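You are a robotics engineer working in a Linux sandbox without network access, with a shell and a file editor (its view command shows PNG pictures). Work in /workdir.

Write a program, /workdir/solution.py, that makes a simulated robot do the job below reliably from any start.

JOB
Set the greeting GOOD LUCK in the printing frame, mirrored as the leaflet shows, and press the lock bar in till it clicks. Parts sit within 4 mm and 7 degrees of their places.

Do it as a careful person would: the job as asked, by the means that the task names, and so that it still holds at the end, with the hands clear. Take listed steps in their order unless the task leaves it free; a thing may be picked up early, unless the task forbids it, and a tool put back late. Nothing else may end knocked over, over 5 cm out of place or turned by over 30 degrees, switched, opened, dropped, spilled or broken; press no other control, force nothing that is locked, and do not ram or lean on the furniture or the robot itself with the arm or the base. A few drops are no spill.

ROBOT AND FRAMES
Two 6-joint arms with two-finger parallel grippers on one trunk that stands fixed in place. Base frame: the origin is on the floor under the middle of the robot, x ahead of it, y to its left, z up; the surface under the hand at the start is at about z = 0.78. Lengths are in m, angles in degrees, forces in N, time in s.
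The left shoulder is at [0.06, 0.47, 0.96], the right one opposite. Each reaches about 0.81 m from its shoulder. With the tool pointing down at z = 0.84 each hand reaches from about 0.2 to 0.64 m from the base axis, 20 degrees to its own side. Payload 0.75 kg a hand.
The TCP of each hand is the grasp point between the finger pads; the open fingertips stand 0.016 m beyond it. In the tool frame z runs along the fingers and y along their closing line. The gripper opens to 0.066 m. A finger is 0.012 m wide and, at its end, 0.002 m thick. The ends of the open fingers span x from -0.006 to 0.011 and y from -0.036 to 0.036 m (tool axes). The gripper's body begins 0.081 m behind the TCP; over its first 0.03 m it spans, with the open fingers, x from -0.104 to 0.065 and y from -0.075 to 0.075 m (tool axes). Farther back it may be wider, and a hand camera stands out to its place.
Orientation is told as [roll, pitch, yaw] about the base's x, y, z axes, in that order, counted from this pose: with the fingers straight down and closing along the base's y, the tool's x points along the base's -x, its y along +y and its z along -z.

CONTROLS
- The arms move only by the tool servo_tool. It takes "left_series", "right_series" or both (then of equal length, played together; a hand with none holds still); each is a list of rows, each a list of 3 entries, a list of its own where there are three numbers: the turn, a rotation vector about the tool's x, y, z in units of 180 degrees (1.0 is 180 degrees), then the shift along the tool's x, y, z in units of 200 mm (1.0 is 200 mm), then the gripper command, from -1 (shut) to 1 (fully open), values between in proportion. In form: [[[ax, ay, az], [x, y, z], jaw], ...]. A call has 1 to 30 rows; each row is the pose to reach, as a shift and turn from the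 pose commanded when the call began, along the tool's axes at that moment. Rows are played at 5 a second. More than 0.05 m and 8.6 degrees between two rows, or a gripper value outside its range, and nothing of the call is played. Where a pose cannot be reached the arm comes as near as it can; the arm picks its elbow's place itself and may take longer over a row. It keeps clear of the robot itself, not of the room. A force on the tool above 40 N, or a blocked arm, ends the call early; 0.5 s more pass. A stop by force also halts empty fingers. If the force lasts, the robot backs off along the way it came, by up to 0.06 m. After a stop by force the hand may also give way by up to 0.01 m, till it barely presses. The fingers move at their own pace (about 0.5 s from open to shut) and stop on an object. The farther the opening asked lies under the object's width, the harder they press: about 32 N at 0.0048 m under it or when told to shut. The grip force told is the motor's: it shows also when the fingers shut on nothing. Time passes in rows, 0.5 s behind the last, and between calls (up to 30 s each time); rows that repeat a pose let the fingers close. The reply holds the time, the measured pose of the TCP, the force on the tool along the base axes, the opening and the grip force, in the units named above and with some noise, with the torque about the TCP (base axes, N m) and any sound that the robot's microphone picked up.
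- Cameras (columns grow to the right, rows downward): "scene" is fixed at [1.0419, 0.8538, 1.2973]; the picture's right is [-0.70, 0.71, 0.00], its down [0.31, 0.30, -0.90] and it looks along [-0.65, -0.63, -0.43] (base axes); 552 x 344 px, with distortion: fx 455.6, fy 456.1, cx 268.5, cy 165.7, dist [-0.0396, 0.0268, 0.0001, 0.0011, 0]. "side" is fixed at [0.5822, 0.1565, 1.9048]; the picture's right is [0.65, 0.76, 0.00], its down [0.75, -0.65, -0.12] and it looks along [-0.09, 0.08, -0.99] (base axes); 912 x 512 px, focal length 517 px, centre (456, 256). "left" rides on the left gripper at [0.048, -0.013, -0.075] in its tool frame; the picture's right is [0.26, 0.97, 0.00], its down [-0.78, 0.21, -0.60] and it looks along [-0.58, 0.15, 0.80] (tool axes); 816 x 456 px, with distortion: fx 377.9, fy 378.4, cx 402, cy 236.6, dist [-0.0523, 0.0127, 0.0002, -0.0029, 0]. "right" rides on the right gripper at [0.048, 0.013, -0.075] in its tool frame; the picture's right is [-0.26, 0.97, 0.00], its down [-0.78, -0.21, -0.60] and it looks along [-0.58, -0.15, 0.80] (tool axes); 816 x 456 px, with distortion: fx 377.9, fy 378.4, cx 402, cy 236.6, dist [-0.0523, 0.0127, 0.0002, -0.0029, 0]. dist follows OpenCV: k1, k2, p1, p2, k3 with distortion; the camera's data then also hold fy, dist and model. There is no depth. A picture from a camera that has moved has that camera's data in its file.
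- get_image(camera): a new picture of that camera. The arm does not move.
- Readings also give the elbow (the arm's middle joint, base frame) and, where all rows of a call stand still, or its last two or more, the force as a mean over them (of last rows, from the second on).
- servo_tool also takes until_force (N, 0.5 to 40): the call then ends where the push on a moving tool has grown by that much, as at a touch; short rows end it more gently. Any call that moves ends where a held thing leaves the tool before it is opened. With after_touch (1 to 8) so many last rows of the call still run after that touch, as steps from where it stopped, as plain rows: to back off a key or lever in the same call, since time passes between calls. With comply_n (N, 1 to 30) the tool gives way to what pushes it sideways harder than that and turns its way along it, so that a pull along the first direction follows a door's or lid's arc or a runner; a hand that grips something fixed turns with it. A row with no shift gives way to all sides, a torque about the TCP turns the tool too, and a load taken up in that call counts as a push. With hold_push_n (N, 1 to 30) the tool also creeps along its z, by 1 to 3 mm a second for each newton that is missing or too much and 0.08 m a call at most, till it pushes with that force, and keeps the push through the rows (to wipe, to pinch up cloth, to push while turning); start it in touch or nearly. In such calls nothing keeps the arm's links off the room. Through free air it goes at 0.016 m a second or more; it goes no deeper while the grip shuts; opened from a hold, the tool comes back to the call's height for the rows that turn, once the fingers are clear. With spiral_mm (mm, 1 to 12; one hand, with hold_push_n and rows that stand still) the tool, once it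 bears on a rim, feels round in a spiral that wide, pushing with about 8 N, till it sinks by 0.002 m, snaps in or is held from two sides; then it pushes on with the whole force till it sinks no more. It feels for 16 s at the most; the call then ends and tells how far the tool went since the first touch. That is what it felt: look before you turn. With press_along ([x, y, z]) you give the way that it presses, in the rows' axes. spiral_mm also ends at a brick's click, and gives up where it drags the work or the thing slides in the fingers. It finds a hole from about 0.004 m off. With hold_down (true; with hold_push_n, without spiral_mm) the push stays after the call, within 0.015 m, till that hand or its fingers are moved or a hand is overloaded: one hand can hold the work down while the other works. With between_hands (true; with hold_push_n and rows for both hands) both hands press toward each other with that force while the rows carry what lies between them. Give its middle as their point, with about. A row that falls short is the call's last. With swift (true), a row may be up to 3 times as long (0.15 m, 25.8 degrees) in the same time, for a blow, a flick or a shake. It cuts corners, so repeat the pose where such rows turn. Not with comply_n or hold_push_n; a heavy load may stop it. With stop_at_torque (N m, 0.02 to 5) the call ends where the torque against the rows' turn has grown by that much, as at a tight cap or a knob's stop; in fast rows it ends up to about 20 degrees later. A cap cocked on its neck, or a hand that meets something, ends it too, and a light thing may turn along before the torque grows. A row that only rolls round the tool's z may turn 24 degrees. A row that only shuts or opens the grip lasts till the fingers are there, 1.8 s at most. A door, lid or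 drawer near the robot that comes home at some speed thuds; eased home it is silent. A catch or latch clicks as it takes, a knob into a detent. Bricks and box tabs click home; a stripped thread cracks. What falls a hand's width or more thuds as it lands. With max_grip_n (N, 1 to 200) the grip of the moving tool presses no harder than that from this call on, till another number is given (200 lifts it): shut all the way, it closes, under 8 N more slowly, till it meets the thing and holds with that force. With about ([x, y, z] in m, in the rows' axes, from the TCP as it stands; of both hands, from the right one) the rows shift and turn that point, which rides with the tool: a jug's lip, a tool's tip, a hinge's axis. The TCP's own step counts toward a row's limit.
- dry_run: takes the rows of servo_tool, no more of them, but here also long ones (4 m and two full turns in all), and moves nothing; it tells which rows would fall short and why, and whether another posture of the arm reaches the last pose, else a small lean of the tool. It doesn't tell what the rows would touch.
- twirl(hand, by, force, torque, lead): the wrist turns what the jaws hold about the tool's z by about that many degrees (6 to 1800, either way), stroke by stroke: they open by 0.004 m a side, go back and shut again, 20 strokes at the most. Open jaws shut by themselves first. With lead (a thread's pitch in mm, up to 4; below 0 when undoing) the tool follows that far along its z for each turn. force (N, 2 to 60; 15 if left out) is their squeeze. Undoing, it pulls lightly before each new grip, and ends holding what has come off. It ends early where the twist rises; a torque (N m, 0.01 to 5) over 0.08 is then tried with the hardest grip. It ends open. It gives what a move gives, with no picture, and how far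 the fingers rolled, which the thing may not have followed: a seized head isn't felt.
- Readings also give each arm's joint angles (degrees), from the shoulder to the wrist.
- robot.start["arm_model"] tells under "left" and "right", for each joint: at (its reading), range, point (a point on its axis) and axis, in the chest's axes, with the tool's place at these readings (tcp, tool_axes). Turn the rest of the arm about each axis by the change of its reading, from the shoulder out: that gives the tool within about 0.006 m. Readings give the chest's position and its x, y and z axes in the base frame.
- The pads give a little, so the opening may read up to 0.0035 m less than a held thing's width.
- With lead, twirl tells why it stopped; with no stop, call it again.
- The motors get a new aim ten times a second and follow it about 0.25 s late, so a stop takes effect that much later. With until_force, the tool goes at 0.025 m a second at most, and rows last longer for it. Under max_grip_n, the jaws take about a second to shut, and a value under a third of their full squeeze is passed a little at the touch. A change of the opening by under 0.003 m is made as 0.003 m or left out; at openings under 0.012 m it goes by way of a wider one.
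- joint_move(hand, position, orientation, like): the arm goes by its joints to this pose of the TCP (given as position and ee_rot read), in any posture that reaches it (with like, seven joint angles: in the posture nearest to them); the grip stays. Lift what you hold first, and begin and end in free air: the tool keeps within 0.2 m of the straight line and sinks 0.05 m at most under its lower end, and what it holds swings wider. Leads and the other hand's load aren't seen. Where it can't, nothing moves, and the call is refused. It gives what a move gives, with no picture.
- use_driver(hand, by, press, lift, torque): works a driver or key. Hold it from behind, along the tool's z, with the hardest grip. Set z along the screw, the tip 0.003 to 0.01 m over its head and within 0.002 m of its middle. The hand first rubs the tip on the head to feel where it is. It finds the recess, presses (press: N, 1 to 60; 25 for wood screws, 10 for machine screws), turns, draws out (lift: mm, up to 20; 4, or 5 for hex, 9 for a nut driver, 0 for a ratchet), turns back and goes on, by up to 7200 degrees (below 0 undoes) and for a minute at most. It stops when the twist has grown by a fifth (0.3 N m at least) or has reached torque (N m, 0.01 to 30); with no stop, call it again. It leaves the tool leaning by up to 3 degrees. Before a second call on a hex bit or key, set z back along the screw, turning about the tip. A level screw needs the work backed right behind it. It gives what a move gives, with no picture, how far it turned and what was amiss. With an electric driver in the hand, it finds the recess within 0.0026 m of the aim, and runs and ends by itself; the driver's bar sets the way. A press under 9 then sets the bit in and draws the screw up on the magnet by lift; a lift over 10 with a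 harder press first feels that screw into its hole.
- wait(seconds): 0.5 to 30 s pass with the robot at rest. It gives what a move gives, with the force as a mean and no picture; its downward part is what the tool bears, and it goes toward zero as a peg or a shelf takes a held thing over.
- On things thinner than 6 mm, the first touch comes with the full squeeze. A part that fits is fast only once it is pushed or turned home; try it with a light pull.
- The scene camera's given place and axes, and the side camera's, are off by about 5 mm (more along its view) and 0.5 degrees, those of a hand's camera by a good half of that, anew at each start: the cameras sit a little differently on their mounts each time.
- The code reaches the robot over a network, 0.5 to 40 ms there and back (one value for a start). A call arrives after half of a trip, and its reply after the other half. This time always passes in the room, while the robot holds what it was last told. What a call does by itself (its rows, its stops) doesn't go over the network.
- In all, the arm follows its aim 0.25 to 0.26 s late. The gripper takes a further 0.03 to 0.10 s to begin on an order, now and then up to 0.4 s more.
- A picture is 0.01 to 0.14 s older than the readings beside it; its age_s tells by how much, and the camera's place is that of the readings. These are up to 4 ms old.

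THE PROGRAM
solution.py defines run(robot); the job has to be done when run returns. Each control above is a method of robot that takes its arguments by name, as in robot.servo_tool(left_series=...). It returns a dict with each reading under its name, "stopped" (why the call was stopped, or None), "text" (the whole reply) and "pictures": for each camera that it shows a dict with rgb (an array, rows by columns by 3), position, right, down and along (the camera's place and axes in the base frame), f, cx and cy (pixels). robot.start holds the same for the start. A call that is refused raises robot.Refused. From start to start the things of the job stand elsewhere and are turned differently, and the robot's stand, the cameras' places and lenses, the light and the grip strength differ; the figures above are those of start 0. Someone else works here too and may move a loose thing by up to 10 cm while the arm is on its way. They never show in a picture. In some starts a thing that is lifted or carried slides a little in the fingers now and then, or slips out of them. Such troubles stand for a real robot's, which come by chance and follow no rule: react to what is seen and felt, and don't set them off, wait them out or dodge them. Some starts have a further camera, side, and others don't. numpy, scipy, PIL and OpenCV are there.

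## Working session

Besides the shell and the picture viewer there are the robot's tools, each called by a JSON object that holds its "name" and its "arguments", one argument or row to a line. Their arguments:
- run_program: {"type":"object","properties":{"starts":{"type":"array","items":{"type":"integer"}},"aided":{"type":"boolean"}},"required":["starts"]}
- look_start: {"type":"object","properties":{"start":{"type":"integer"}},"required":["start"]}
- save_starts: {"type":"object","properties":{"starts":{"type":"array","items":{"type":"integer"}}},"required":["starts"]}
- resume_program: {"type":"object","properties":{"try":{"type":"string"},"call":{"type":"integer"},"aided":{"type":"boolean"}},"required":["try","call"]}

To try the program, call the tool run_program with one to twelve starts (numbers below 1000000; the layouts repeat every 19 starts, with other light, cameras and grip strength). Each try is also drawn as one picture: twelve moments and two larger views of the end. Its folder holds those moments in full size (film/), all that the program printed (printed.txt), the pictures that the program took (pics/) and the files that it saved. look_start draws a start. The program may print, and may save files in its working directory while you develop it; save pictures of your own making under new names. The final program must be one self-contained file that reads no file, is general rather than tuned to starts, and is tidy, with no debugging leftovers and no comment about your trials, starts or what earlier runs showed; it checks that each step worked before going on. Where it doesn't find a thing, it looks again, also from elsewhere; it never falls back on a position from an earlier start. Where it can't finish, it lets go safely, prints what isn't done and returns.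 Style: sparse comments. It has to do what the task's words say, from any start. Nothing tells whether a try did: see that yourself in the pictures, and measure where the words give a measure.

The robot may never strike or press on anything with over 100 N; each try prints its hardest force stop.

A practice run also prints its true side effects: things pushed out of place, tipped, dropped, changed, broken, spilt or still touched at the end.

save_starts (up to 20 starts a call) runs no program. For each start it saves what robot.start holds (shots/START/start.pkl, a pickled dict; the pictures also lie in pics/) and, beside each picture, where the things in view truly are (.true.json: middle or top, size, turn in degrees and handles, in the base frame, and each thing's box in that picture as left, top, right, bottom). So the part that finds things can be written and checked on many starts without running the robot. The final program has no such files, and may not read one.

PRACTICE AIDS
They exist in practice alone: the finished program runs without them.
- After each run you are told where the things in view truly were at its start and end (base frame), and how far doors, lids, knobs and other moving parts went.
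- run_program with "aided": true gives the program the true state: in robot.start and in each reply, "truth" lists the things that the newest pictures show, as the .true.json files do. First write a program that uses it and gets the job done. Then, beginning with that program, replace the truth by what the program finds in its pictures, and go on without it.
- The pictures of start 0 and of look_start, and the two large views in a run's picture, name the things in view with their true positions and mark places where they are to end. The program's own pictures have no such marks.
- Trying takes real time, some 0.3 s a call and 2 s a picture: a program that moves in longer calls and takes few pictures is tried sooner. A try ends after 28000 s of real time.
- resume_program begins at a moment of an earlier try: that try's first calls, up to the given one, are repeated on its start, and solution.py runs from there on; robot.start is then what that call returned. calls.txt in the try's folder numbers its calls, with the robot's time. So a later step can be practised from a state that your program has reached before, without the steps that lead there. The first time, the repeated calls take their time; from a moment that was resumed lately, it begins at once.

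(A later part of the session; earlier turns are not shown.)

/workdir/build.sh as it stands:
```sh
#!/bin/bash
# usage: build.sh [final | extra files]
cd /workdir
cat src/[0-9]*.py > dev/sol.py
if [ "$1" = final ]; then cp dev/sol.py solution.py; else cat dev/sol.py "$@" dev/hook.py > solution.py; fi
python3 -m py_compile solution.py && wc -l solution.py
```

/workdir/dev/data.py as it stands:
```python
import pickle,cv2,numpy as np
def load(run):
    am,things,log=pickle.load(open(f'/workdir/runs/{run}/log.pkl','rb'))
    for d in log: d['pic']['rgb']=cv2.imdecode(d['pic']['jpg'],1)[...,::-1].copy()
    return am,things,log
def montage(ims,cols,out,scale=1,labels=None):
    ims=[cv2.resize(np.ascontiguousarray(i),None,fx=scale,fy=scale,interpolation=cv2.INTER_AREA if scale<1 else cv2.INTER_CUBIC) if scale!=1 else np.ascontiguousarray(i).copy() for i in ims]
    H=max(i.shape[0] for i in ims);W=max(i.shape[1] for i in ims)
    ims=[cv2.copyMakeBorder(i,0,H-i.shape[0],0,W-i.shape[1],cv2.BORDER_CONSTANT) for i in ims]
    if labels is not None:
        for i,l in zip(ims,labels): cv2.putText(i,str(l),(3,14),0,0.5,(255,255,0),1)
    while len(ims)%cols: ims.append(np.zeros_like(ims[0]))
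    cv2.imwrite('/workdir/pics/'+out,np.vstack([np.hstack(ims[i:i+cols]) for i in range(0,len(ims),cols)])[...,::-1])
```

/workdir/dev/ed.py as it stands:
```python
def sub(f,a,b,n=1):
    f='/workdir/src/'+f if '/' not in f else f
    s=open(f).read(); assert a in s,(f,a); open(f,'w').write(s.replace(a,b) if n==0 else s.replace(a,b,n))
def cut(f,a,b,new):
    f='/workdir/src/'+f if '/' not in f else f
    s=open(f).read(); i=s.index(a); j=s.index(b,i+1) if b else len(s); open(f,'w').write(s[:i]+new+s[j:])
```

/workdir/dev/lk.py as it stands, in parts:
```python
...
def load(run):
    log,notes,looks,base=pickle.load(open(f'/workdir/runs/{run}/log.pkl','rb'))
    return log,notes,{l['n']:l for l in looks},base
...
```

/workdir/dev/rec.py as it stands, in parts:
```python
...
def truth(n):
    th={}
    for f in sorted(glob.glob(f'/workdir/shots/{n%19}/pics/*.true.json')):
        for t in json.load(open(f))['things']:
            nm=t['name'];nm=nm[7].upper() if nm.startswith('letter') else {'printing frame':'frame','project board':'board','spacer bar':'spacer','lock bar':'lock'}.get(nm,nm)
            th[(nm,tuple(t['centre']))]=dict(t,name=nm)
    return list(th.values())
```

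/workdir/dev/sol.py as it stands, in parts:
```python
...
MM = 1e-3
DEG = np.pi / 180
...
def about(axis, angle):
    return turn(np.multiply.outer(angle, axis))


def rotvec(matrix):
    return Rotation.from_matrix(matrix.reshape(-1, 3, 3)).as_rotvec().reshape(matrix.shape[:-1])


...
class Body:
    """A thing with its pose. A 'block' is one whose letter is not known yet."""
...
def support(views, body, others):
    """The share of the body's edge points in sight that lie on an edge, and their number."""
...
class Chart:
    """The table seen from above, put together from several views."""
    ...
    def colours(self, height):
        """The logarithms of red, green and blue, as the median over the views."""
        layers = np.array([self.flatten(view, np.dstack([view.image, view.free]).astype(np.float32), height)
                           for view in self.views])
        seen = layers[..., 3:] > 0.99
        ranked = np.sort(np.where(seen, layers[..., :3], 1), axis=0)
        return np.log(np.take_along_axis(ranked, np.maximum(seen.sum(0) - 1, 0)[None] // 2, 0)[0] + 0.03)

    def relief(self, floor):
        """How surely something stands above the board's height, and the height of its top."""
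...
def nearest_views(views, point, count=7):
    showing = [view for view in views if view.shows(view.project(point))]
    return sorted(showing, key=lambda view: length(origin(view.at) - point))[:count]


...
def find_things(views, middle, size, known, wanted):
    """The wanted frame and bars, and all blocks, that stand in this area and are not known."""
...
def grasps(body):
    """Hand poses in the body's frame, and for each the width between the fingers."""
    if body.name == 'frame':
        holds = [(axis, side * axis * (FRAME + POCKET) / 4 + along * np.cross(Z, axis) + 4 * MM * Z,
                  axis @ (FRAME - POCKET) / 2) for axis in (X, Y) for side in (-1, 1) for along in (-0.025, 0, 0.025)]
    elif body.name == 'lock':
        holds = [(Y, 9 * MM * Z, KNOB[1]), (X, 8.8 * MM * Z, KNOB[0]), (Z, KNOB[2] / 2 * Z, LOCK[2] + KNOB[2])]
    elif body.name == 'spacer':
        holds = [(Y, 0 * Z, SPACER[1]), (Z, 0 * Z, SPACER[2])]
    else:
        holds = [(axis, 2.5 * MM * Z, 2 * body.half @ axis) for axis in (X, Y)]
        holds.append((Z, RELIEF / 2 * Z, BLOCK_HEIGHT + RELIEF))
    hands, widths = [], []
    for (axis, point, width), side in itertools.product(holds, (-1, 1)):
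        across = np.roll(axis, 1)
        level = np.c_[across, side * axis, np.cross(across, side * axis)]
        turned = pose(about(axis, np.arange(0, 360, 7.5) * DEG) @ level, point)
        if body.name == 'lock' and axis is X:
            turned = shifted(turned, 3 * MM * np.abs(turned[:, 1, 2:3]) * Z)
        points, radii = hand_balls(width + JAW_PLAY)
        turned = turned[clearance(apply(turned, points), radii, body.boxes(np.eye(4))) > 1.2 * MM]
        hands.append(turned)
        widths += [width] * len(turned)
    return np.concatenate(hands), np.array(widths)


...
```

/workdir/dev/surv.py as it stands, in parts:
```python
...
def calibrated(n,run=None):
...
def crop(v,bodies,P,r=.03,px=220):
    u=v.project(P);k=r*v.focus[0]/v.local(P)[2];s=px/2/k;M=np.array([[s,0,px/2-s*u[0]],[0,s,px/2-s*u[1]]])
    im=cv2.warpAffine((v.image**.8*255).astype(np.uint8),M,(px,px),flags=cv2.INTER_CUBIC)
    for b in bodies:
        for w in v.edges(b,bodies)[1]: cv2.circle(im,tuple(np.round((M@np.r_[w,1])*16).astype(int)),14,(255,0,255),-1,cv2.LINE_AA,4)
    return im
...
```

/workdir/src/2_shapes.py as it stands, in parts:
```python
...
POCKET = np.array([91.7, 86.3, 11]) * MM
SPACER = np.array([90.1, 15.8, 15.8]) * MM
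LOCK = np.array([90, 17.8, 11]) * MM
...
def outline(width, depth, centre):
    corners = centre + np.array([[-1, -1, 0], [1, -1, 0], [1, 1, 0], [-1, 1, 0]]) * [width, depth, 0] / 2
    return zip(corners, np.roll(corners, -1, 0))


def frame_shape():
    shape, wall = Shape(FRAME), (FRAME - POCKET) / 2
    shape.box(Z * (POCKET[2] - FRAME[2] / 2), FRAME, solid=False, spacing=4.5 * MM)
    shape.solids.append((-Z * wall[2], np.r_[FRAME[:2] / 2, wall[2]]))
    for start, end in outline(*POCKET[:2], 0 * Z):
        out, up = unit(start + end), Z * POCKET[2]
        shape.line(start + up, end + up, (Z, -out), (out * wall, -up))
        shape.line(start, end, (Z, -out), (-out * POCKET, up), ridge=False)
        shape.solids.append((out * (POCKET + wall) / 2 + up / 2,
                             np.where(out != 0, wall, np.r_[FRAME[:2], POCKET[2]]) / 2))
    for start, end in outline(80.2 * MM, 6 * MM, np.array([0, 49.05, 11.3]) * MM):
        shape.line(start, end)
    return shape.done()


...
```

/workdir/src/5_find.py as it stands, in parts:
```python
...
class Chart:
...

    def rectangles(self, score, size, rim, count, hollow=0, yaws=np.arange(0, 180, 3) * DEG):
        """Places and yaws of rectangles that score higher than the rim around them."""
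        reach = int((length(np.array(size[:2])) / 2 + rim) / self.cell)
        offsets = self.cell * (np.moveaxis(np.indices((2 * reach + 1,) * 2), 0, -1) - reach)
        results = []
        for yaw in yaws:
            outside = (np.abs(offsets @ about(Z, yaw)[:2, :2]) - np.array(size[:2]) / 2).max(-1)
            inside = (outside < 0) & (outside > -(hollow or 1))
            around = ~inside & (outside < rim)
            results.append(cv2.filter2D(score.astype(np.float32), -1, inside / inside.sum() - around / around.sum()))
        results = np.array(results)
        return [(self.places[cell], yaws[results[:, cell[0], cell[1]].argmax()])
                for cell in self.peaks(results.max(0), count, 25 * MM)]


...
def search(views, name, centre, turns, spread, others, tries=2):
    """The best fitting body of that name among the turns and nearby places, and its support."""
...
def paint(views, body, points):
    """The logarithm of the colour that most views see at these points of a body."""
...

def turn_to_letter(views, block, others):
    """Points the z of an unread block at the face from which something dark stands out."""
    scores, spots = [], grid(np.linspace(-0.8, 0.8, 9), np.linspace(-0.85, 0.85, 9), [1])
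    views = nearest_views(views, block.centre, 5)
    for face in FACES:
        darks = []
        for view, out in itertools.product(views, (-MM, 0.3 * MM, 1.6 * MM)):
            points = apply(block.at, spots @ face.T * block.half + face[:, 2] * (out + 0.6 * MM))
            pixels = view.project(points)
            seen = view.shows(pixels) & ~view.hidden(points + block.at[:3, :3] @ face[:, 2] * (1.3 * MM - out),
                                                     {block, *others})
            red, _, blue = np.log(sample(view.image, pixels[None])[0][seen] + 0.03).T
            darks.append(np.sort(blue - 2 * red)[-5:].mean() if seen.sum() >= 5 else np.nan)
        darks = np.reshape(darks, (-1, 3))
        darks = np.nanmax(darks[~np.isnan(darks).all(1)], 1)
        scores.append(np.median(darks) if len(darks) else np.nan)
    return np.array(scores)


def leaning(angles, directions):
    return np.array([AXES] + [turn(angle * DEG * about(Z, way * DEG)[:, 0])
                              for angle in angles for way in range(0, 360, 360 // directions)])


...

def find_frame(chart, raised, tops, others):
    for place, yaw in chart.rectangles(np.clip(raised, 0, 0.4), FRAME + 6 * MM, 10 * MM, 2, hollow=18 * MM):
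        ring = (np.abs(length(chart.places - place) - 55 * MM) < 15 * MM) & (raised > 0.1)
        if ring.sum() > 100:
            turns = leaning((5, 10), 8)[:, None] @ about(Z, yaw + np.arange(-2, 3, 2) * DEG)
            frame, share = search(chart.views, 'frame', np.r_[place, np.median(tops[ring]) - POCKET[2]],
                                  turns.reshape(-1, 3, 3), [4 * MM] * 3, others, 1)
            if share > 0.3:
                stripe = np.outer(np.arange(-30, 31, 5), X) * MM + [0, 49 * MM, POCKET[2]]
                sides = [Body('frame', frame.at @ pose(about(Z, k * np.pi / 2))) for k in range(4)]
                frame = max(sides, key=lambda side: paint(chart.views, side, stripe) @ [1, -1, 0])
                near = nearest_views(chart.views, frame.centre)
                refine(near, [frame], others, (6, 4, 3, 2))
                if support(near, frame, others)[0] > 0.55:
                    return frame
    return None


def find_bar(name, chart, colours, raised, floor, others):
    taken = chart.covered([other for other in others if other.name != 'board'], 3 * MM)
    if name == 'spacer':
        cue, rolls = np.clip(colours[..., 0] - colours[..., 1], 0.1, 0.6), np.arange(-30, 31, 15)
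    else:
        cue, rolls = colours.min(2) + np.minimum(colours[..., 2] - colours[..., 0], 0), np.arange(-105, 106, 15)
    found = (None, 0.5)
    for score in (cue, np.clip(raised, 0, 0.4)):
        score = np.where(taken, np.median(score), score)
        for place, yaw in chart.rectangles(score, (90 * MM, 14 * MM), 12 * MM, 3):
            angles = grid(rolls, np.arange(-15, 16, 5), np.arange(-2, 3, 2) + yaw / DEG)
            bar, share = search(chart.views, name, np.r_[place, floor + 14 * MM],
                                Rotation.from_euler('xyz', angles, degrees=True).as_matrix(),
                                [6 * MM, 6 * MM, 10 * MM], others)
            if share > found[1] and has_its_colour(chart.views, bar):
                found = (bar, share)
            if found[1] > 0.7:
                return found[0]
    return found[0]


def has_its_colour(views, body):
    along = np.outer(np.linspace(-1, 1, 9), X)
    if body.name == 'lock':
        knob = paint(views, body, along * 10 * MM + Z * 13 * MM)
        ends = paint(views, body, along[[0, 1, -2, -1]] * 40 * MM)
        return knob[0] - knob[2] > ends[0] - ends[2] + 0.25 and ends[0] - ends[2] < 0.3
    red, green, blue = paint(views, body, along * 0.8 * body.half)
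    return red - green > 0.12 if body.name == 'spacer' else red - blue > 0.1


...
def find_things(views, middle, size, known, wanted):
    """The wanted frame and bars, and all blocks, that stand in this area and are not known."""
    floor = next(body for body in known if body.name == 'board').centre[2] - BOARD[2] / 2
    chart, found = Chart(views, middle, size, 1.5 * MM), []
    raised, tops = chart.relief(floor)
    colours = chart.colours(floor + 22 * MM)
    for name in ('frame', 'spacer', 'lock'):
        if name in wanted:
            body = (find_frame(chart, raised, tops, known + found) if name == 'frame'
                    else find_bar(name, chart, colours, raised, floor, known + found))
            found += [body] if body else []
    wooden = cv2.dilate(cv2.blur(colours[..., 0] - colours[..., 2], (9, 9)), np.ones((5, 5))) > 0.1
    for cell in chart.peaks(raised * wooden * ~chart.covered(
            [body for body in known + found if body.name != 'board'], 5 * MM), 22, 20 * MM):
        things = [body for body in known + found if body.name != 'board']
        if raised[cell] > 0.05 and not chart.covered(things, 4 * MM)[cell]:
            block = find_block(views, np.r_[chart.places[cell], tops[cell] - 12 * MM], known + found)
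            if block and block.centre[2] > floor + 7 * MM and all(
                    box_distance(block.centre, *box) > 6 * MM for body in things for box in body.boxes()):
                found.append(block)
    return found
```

```bash
cd /workdir/dev && cat t5.py surv.py rec.py lk.py show.py; cat t6.py
```

```text
from surv import *
import pickle
for n in map(int,sys.argv[1:]):
    arms,V=calibrated(n);board=S.find_board(V[:8]);lf=S.find_leaflet(V[:8],board)
    board.anchor=S.shifted(board.at,(.7845-board.centre[2])*S.Z);board.doubt[2]=.0003
    S.refine(V,[board],[],(4,3,2,2),True,list(arms.values()),S.match_features(V))
    t=time.time()
    found=S.find_things(V,board.centre+[.02,0,0],(.4,.68),[board],('frame','spacer','lock'))
    compare(n,found,V,[board]);print('  t %.0f'%(time.time()-t),board.centre*1000,lf is not None)
    pickle.dump(({h:(a.calibration,a.camera_in_hand) for h,a in arms.items()},[v.at for v in V]),open(f'cache_{RUNS[n]}.pkl','wb'))
    pickle.dump([(b.name,b.at,b.stretch) for b in [board,S.find_leaflet(V,board)]+found],open(f'world_{n}.pkl','wb'))
    for b in found:
        if b.name=='block': print('   ',b.centre,S.turn_to_letter(V,b,found),'up',(b.at[:3,:3]@S.FACES[:,:,2].T)[2].round(1))
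    del V,arms
import sys,time,pickle,numpy as np,cv2
from rec import *
from data import montage
import sol as S
np.set_printoptions(precision=2,suppress=True,linewidth=200)
RUNS={n:f'008_start{n}' if n in(1,5) else f'009_start{n}' for n in(0,1,2,3,4,5,6,8,9,10,11,12)}
class R: pass
def views_of(run):
    log,_=loadlog(run);rb=R();rb.start=unpack(log[0][2]);arms={h:S.Arm(rb,h) for h in('left','right')};V=[]
    for n,kw,r in log[1:]:
        if n=='get_image': a=arms[kw['camera']];V.append(S.View(a,unpack(r)['pictures'][a.name]))
        else:
            for a in arms.values(): a.read(r)
    return arms,V
import os
def calibrated(n,run=None):
    run=run or RUNS[n];arms,V=views_of(run);f=f'cache_{run}.pkl'
    if os.path.exists(f):
        A,P=pickle.load(open(f,'rb'))
        for h,a in arms.items(): a.calibration,a.camera_in_hand=A[h]
        for v,p in zip(V,P): v.at=v.expected=p;v.mask_hand()
    else:
        for a in arms.values(): assert S.find_fingers(a,[v for v in V if v.arm is a][:4])
        for v in V: v.mask_hand()
        S.calibrate(V,S.match_features(V))
        pickle.dump(({h:(a.calibration,a.camera_in_hand) for h,a in arms.items()},[v.at for v in V]),open(f,'wb'))
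    return arms,V
def draw(v,bodies,s=1):
    im=cv2.resize((v.image**.8*255).astype(np.uint8),None,fx=s,fy=s,interpolation=cv2.INTER_CUBIC)
    for b in bodies:
        for u in v.edges(b,bodies)[1]: cv2.circle(im,tuple(np.round(((u+.5)*s-.5)*16).astype(int)),12,(255,0,255),-1,cv2.LINE_AA,4)
    return im
def crop(v,bodies,P,r=.03,px=220):
    u=v.project(P);k=r*v.focus[0]/v.local(P)[2];s=px/2/k;M=np.array([[s,0,px/2-s*u[0]],[0,s,px/2-s*u[1]]])
    im=cv2.warpAffine((v.image**.8*255).astype(np.uint8),M,(px,px),flags=cv2.INTER_CUBIC)
    for b in bodies:
        for w in v.edges(b,bodies)[1]: cv2.circle(im,tuple(np.round((M@np.r_[w,1])*16).astype(int)),14,(255,0,255),-1,cv2.LINE_AA,4)
    return im
def compare(n,found,V,known):
    T=[t for t in truth(n) if len(t['name'])==1 or t['name'] in('frame','spacer','lock')];out=[];bad=[];left=list(found)
    for t in T:
        b=min(left,key=lambda b:np.linalg.norm(b.centre-t['centre']),default=None)
        if b is None or np.linalg.norm((b.centre-t['centre'])[:2])>.012: out.append('MISSING '+t['name']);bad.append((t['name'],np.array(t['centre'])));continue
        left.remove(b);tilt=np.degrees(np.arccos(b.at[2,2]));yaw=np.degrees(np.arctan2(b.at[1,0],b.at[0,0]));per=180 if b.name in('O','spacer','lock') else 360
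        dy=(yaw-t['yaw']+per/2)%per-per/2;sup=S.support(S.nearest_views(V,b.centre),b,known+found)[0]
        if b.name=='block': out.append(f"?{t['name']}(T{t['tilt']} fit{min(np.degrees(np.arccos(np.abs(b.at[2,:3])))):.0f} {(b.half*2000).round(1)} s{sup:.2f})");bad.append((t['name'],b.centre))
        elif b.name!=t['name'] or (abs(tilt-t['tilt'])>3 and b.name!='spacer') or (abs(dy)>3 and t['tilt']<45): out.append(f"WRONG {t['name']}->{b.name} tilt {tilt:.0f}/{t['tilt']} dyaw {dy:.0f}");bad.append((t['name'],b.centre))
        else: out.append(f"{b.name}{sup*100:.0f}")
    for b in left: out.append(f'EXTRA {b.name} {b.centre}');bad.append(('x',b.centre))
    print(n,' '.join(out));return bad
import pickle,cv2,numpy as np,json,glob
def loadlog(run):
    log,notes=pickle.load(open(f'/workdir/runs/{run}/log.pkl','rb'))[:2]
    return log,notes
def unpack(r):
    r=dict(r)
    if r.get('pictures'): r['pictures']={k:dict(p,rgb=cv2.imdecode(p['rgb'],1)) for k,p in r['pictures'].items()}
    return r
def truth(n):
    th={}
    for f in sorted(glob.glob(f'/workdir/shots/{n%19}/pics/*.true.json')):
        for t in json.load(open(f))['things']:
            nm=t['name'];nm=nm[7].upper() if nm.startswith('letter') else {'printing frame':'frame','project board':'board','spacer bar':'spacer','lock bar':'lock'}.get(nm,nm)
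            th[(nm,tuple(t['centre']))]=dict(t,name=nm)
    return list(th.values())
# show looks of a run:  lk.py run n1 n2 ...
import sys,pickle,numpy as np,cv2
from rec import unpack
from data import montage
import sol as S
np.set_printoptions(precision=1,suppress=True,linewidth=200)
class R: pass
def load(run):
    log,notes,looks,base=pickle.load(open(f'/workdir/runs/{run}/log.pkl','rb'))
    return log,notes,{l['n']:l for l in looks},base
_rb=R();_rb.start=pickle.load(open('/workdir/shots/0/start.pkl','rb'))
def bodies(w):
    out=[]
    for name,at,st in w: b=S.Body(name,at,S.FIXED if name=='board' else S.SEEN);b.stretch=st;out.append(b)
    return out
def view(log,base,l):
    a=S.Arm(_rb,l['hand']);a.q,a.opening,a.camera_in_hand=l['q'],l['opening'],l['cih']
    v=S.View(a,unpack(log[l['n']-base][2])['pictures'][l['hand']]);v.at=v.expected=l['at'];return v
def draw(v,B,s=1):
    im=cv2.resize((v.image**.7*255).astype(np.uint8),None,fx=s,fy=s,interpolation=cv2.INTER_CUBIC)
    for b in B:
        for u in v.edges(b,B)[1]: cv2.circle(im,tuple(np.round(((u+.5)*s-.5)*16).astype(int)),20,(255,0,255) if b.name=='frame' else (0,255,255),-1,cv2.LINE_AA,4)
    return im
if __name__=='__main__':
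    log,notes,looks,base=load(sys.argv[1]);ims=[]
    for n in map(int,sys.argv[2:]):
        l=looks[n];ims.append(draw(view(log,base,l),bodies(l['after']+([l['load']] if l['load'] else []))))
        if l['load'] and 'truth' in log[n-base][2]:
            c=S.origin(l['load'][1]);t=min(log[n-base][2]['truth'],key=lambda t:np.linalg.norm(t['centre']-c));print(n,t['name'],t.get('tilt'),t.get('yaw'),(t['centre']-c)*1000)
    montage(ims,2 if len(ims)<5 else 3,'m.png',1 if len(ims)<5 else .7,sys.argv[2:])
# show.py run n1 n2 ...: raw pictures
from lk import *
log,notes,looks,base=load(sys.argv[1])
ns=[int(n) for n in sys.argv[2:]] or [k+base for k,c in enumerate(log) if c[0]=='get_image']
montage([(next(iter(unpack(log[n-base][2])['pictures'].values()))['rgb']/255.)**.8*255 for n in ns] and [((next(iter(unpack(log[n-base][2])['pictures'].values()))['rgb']/255.)**.8*255).astype(np.uint8) for n in ns],3,'m.png',.65,[str(n) for n in ns])
# planner check on detected worlds
import sys,pickle,time,numpy as np
import sol as S
np.set_printoptions(precision=0,suppress=True)
class R: pass
def job_of(n):
    rb=R();rb.start=pickle.load(open(f'/workdir/shots/{n}/start.pkl','rb'));job=S.Job(rb)
    for name,at,st in pickle.load(open(f'world_{n}.pkl','rb')):
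        b=S.Body(name,at);b.stretch=st
        if name=='leaflet': job.leaflet=(b.boxes()[0][0],S.LEAFLET/2+.008)
        else: job.bodies.append(b)
    return job
if __name__=='__main__':
  for n in map(int,sys.argv[1:]):
    job=job_of(n);done=[]
    for slot,(name,_) in enumerate(S.SLOTS):
        b=next((b for b in job.bodies if b.name==name and b not in done),None)
        if b is None: continue
        done.append(b);s=f'{n} {name}:'
        for _ in range(4):
            t=time.time();r=job.plan(b,slot)
            if r is None: s+=' NONE %.1fs'%(time.time()-t);break
            s+=' [%s ax%d %.0f>%.0f %s %.1fs]'%(r[0].name[0],np.abs(r[1][:3,1]).argmax(),*(np.degrees(np.arccos(-(p@r[1])[2,2]*.9999)) for p in(b.at,r[3])),'slot' if r[4] else S.origin(r[3])[:2]*1000,time.time()-t);b.at=r[3]
            if r[4]: break
        print(s)
```

```bash
cd /workdir/dev && export OMP_NUM_THREADS=1 && rm cache_*.pkl && (python3 t5.py 0 1 2 3 4 5 > o1.txt 2>&1 &  python3 t5.py 6 8 9 10 11 12 > o2.txt 2>&1; wait); grep -v '^    ' o1.txt o2.txt -h | grep -v Warn | cut -c1-420
```

```text
Still running in the background as job /tmp/bash_jobs.1000/83ca647e8669 (pid 4074).
```

```bash
cat /tmp/bash_jobs.1000/83ca647e8669/stdout
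```

```text
0 frame55 G86 O93 O95 ?D(T90 fit2 [24.8 21.1 21.2] s0.90) L92 U93 C90 K95 spacer89 lock84 T90 Q93 P91
  t 59 [343.26   5.49 784.55] True
1 frame62 G85 O98 O97 ?D(T90 fit11 [22.5 22.1 22. ] s0.71) ?L(T90 fit3 [24.7 22.5 21. ] s0.95) U92 C89 K95 spacer92 lock78 Q96 T91 P98
  t 57 [399.83   0.51 784.37] True
2 frame95 ?G(T90 fit1 [21.3 22.2 23.3] s0.87) O96 O95 D97 L94 U89 WRONG C->C tilt 16/24 dyaw 2 K98 spacer96 lock86 Q96 T94 P95
  t 53 [444.09  35.91 784.4 ] True
3 frame92 G91 O92 O94 D95 ?L(T90 fit0 [25.  20.9 21.5] s0.87) ?U(T90 fit1 [21.2 24.7 23. ] s0.86) C92 K89 spacer94 lock82 Q94 P91 T93 EXTRA block [0.66 0.25 0.79]
  t 52 [450.85  30.01 784.42] True
4 frame97 G92 O95 O95 D91 L94 U90 C95 K95 spacer96 lock66 T93 Q93 P91
  t 70 [350.37  91.92 784.42] True
5 frame98 ?G(T90 fit1 [21.7 22.1 22.2] s0.84) O97 O98 D92 L95 U91 ?C(T90 fit1 [21.7 21.4 24.8] s0.88) K97 spacer94 lock87 Q97 T93 P94 EXTRA block [0.37 0.28 0.82]
  t 62 [445.76 -48.38 784.47] True
6 frame92 ?G(T90 fit1 [22.9 23.7 23. ] s0.82) O90 O94 D94 L90 U93 C97 K94 spacer92 MISSING lock Q96 T93 P94 EXTRA lock [ 0.31 -0.2   0.8 ] EXTRA block [0.34 0.41 0.81]
  t 61 [392.55  55.4  784.35] True
8 frame59 G93 WRONG O->O tilt 8/23 dyaw 3 O96 D96 L97 U92 C97 WRONG K->K tilt 11/24 dyaw -2 spacer90 lock87 Q97 T94 P97 EXTRA block [0.32 0.23 0.79]
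  t 60 [ 392.29 -102.38  784.53] True
9 frame98 G95 O95 O91 D95 L94 MISSING U C94 K96 spacer96 MISSING lock T96 Q96 P95
  t 58 [357.33  92.15 784.5 ] False
10 MISSING frame G92 MISSING O O96 ?D(T90 fit2 [21.1 25.1 21.4] s0.87) L95 U95 C93 ?K(T90 fit3 [22.9 24.6 21.1] s0.73) spacer97 lock68 T93 Q98 P93
  t 65 [342.31  50.11 784.49] True
11 frame96 G92 O91 O93 D91 L94 U88 C93 K91 spacer97 WRONG lock->lock tilt 89/85 dyaw -0 P91 Q95 T95
  t 62 [347.35  89.53 784.63] True
12 MISSING frame G93 O97 O97 D95 L93 U86 C96 K90 spacer95 lock85 Q95 P95 T95
  t 57 [395.26  52.78 784.42] True
```

```bash
cd /workdir/dev && export OMP_NUM_THREADS=1 && cat > fr5.py <<'E'
from surv import *
ims=[]
for n in (0,1,10,12):
    arms,V=calibrated(n);t=[t for t in truth(n) if t['name']=='frame'][0];c=np.array(t['centre'])
    W=pickle.load(open(f'world_{n}.pkl','rb'));B=[S.Body(*w[:2]) for w in W if w[0]=='frame']
    ch=S.Chart(V,c,(.2,.2),.0015);col=ch.colours(.78+.022);raised,tops=ch.relief(.78)
    ims.append(cv2.resize((np.exp(col).clip(0,1)**.7*255).astype(np.uint8),(300,300)))
    ims.append(cv2.resize(np.dstack([(raised.clip(0,.5)*510).astype(np.uint8)]*3),(300,300)))
    for v in S.nearest_views(V,c,3): ims.append(crop(v,B,c,.085,300))
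    if B: print(n,B[0].centre-c,np.degrees(S.rotvec(B[0].at[:3,:3])),t['yaw'])
montage(ims,5,'m.png',1,['']*len(ims))
E
python3 fr5.py
```

```text
0 [-0.    0.   -0.01] [ -2.32  -1.2  -89.65] -90.0
1 [ 0.   -0.   -0.01] [ -2.58  -1.05 -90.7 ] -90.0
```

View /workdir/pics/m.png

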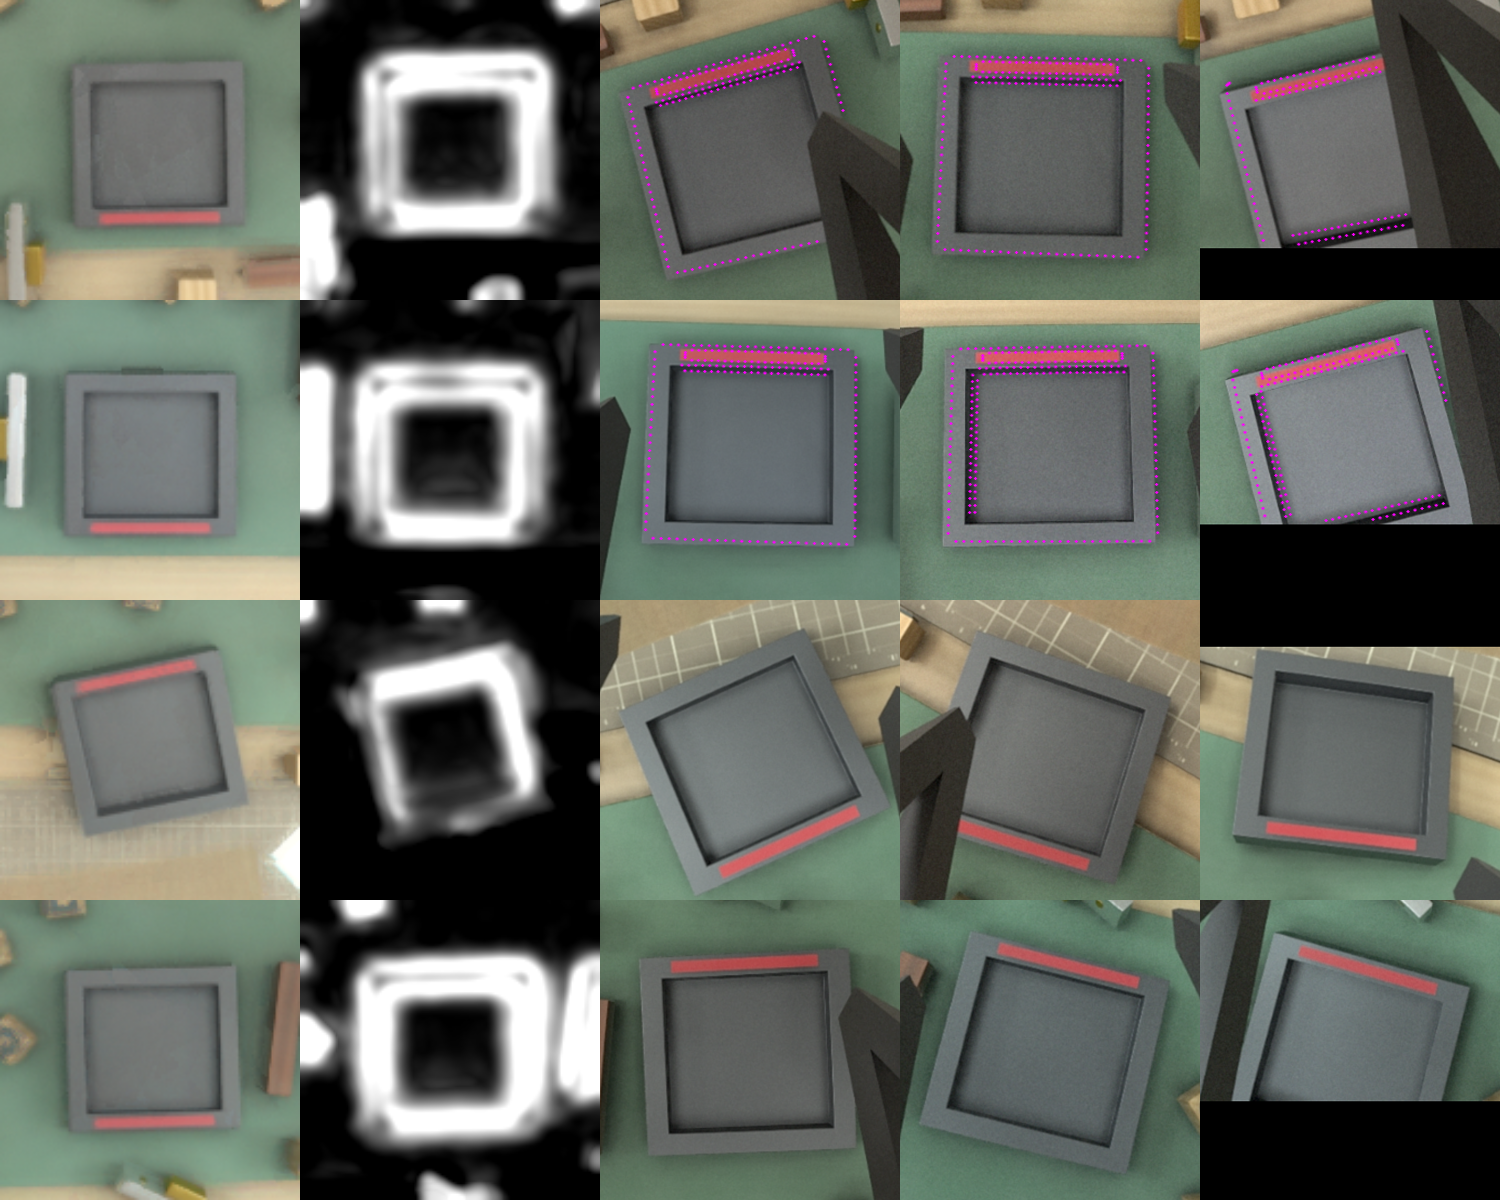

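```bash
cd /workdir/dev && export OMP_NUM_THREADS=1 && python3 - <<'E'
from ed import *
cut('5_find.py','def find_frame','def find_bar','''def find_frame(chart, colours, floor, others):
    """The frame, on either side of its red stripe."""
    found = (None, 0.5)
    for place, yaw in chart.rectangles(np.clip(colours[..., 0] - colours[..., 1], 0.1, 0.9), STRIPE, 4 * MM, 3):
        for facing in about(Z, yaw + np.array([0, np.pi])):
            turns = leaning((5, 10), 8)[:, None] @ facing @ about(Z, np.array([-1.5, 0, 1.5]) * DEG)
            centre = np.r_[place, floor + 12 * MM] - STRIPE_PLACE[1] * facing[:, 1]
            frame, share = search(chart.views, 'frame', centre, turns.reshape(-1, 3, 3), [2 * MM, 2 * MM, 4 * MM], others)
            if share > found[1] and has_its_colour(chart.views, frame):
                found = (frame, share)
        if found[1] > 0.75:
            break
    return found[0]


''')
sub('5_find.py',"find_frame(chart, raised, tops, known + found)","find_frame(chart, colours, floor, known + found)")
sub('5_find.py',"""    red, green, blue = paint(views, body, along * 0.8 * body.half)
""","""    if body.name == 'frame':
        return paint(views, body, along * 30 * MM + STRIPE_PLACE) @ [1, -1, 0] > 0.3
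    red, green, blue = paint(views, body, along * 0.8 * body.half)
""")
sub('2_shapes.py',"SPACER = ","STRIPE, STRIPE_PLACE = np.array([80.2, 6]) * MM, np.array([0, 49.05, 11.3]) * MM\nSPACER = ")
sub('2_shapes.py',"outline(80.2 * MM, 6 * MM, np.array([0, 49.05, 11.3]) * MM)","outline(*STRIPE, STRIPE_PLACE)")
cut('5_find.py','def turn_to_letter','def leaning','')
sub('5_find.py',"count, hollow=0, yaws","count, yaws")
sub('5_find.py',"""            inside = (outside < 0) & (outside > -(hollow or 1))
""","""            inside = outside < 0
""")
cut('./t5.py',"    for b in found:","    del V","")
E
cd .. && ./build.sh && cd dev && cat > fr6.py <<'E'
from surv import *
for n in map(int,sys.argv[1:]):
    arms,V=calibrated(n);t=[t for t in truth(n) if t['name']=='frame'][0];c=np.array(t['centre'])
    W=pickle.load(open(f'world_{n}.pkl','rb'));B=[S.Body(*w[:2]) for w in W if w[0]=='board']
    ch=S.Chart(V,B[0].centre+[.02,0,0],(.4,.68),.0015);col=ch.colours(.78+.022);t0=time.time()
    f=S.find_frame(ch,col,.78,B)
    print(n,f and (((f.centre-c)*1000).round(1),np.degrees(S.rotvec(f.at[:3,:3])).round(1),t['yaw'],S.support(S.nearest_views(V,c),f,B)),time.time()-t0)
E
(python3 fr6.py 0 1 2 3 4 5 > o1.txt 2>&1 &  python3 fr6.py 6 8 9 10 11 12 > o2.txt 2>&1; wait); cat o1.txt o2.txt
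```

```text
1868 solution.py
0 (array([-4. ,  5.9, -2.8]), array([  0.2,  -0.4, -89. ]), -90.0, (np.float64(0.9234923577668597), 1391)) 4.46562385559082
1 (array([ 2.8,  0.4, -2.9]), array([ -0.3,  -0.2, -90.1]), -90.0, (np.float64(0.9419158251742275), 1446)) 3.9399843215942383
2 (array([ 3. , -1.1, -2.9]), array([ -0.2,   0.6, 112.7]), 113.0, (np.float64(0.940459286797105), 1226)) 5.255404949188232
3 (array([-1.2, -2.6, -3. ]), array([  0.1,  -0.2, -91.4]), -91.0, (np.float64(0.9207300780148342), 1392)) 5.581775903701782
4 (array([-5.3, -0. , -3.3]), array([ -0.1,   0.1, -18.3]), -18.0, (np.float64(0.9731823490740573), 1329)) 5.77662467956543
5 (array([-1.3,  1.6, -2.7]), array([  0. ,   0. , -47.9]), -48.0, (np.float64(0.973715651135006), 1674)) 5.43124794960022
6 (array([-3.5, -4. , -3.1]), array([-0.2, -0.1,  4.6]), 5.0, (np.float64(0.9169965446998188), 1367)) 4.514374732971191
8 (array([-5.2, -3. , -1.8]), array([ -3.7,   3.9, -82.5]), -82.0, (np.float64(0.9469842506527488), 1445)) 5.200284242630005
9 (array([ 1.9,  3.3, -2.9]), array([  0.2,  -0.5, -75.1]), -76.0, (np.float64(0.9777701058067758), 1207)) 4.741673707962036
10 (array([-5.2,  0.3, -2.5]), array([  4.5,   3.7, 101.8]), 102.0, (np.float64(0.9277980095104406), 1501)) 5.651686429977417
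11 (array([-3. ,  0.9, -2.5]), array([-0.1,  0.2, 56.6]), 56.0, (np.float64(0.9630780812627845), 1382)) 5.390165328979492
12 (array([-0.9,  1.8, -3.3]), array([  0.5,  -0.5, -88.4]), -89.0, (np.float64(0.9545523863699701), 1260)) 4.999143600463867
```

```bash
cd /workdir/dev && export OMP_NUM_THREADS=1 && cat > fr7.py <<'E'
from surv import *
ims=[];L=[]
for a in sys.argv[1:]:
    n,name=a.split(':');n=int(n)
    arms,V=calibrated(n);t=max([t for t in truth(n) if t['name']==name],key=lambda t:t['tilt']);c=np.array(t['centre'])
    W=pickle.load(open(f'world_{n}.pkl','rb'));B=[]
    for w in W:
        if w[0] not in('board','leaflet') and np.linalg.norm(w[1][:3,3]-c)<.03: b=S.Body(*w[:2]);b.stretch=w[2];B.append(b)
    vs=S.nearest_views(V,c,8);r=.06 if name in('lock','spacer') else .028
    for k in range(8): ims.append(crop(vs[k%len(vs)],B,c,r,190));L.append(a if k==0 else '')
montage(ims,8,'m.png',1,L)
E
python3 fr7.py 0:D 1:G 3:U 6:G 9:U 10:O 6:lock 9:lock
```

```text
(no output)
```

View /workdir/pics/m.png

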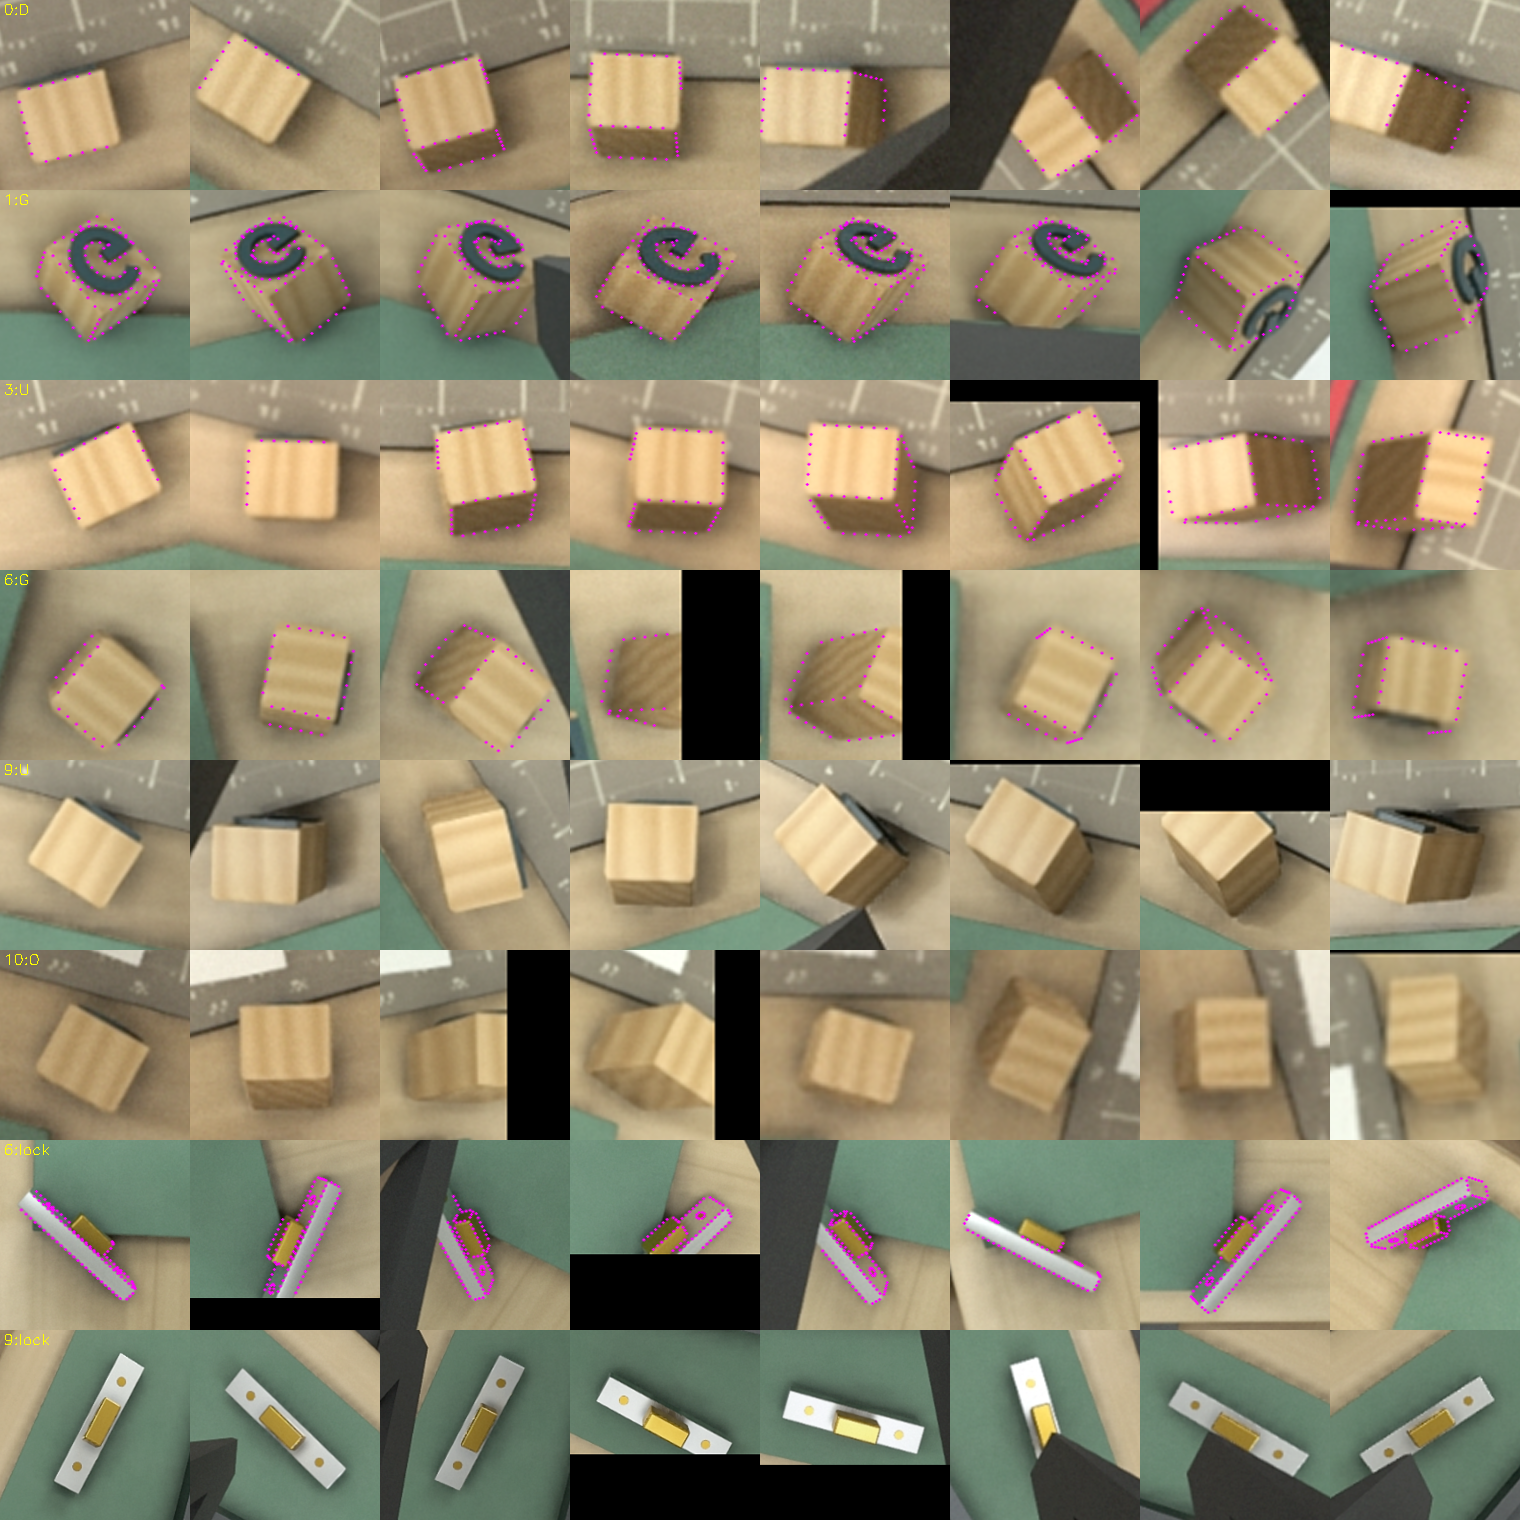

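```bash
cd /workdir/dev && export OMP_NUM_THREADS=1 && cat > fr8.py <<'E'
from surv import *
ims=[]
for a in sys.argv[1:]:
    n,name=a.split(':');n=int(n)
    arms,V=calibrated(n);t=max([t for t in truth(n) if t['name']==name],key=lambda t:t['tilt']);c=np.array(t['centre'])
    W=pickle.load(open(f'world_{n}.pkl','rb'));B=[S.Body(*w[:2]) for w in W if w[0]=='board']
    ch=S.Chart(V,B[0].centre+[.02,0,0],(.4,.68),.0015);col=ch.colours(.78+.022);raised,tops=ch.relief(.78)
    ims+=[(np.exp(col).clip(0,1)**.7*255).astype(np.uint8),np.dstack([(raised.clip(0,.5)*510).astype(np.uint8)]*3),cv2.applyColorMap(((tops-.78)*4000).astype(np.uint8),2)]
    old=S.search
    def search(views,nm,centre,*a,**k):
        r=old(views,nm,centre,*a,**k)
        if np.linalg.norm((centre-c)[:2])<.03 or nm=='lock': print('  search',nm,(centre-c)*1000,'->',r[0] and ((r[0].centre-c)*1000,r[0].at[2,:3],r[0].half*2000,S.has_its_colour(views,r[0])),r[1])
        return r
    S.search=search;print(a);S.find_things(V,B[0].centre+[.02,0,0],(.4,.68),B,('frame','lock') if name=='lock' else ('frame',));S.search=old
montage(ims,3,'m.png',1,['']*len(ims))
E
python3 fr8.py 9:lock 9:U 10:O
```

```text
9:lock
  search lock [-78.92 404.4   -6.  ] -> None 0
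  search lock [-104.42  383.4    -6.  ] -> None 0
  search lock [-111.92  407.4    -6.  ] -> None 0
  search lock [-111.92 -128.1    -6.  ] -> (array([-106.71, -122.65,  -12.07]), array([ 0.03, -0.97,  0.23]), array([90. , 17.8, 11. ]), np.False_) 0.3328549511402658
  search lock [-110.42   57.9    -6.  ] -> (array([-108.54,   58.85,  -13.18]), array([ 0.06,  0.97, -0.26]), array([90. , 17.8, 11. ]), np.False_) 0.28855151941581647
  search lock [287.08 312.9   -6.  ] -> (array([290.49, 312.92,  -6.69]), array([-0.25, -0.3 ,  0.92]), array([90. , 17.8, 11. ]), np.False_) 0.5202676181357595
  search block [ -5.42 -29.1  -12.  ] -> (array([  0.87, -31.34, -10.12]), array([ 0.06, -0.07,  1.  ]), array([22.69, 20.63, 22.59]), np.False_) 0.5597508219124256
  search block [ -5.42 -29.1  -12.  ] -> (array([  0.62, -29.36,  -6.94]), array([0.05, 0.45, 0.89]), array([21.77, 22.71, 22.47]), np.False_) 0.471603372228255
9:U
10:O
```

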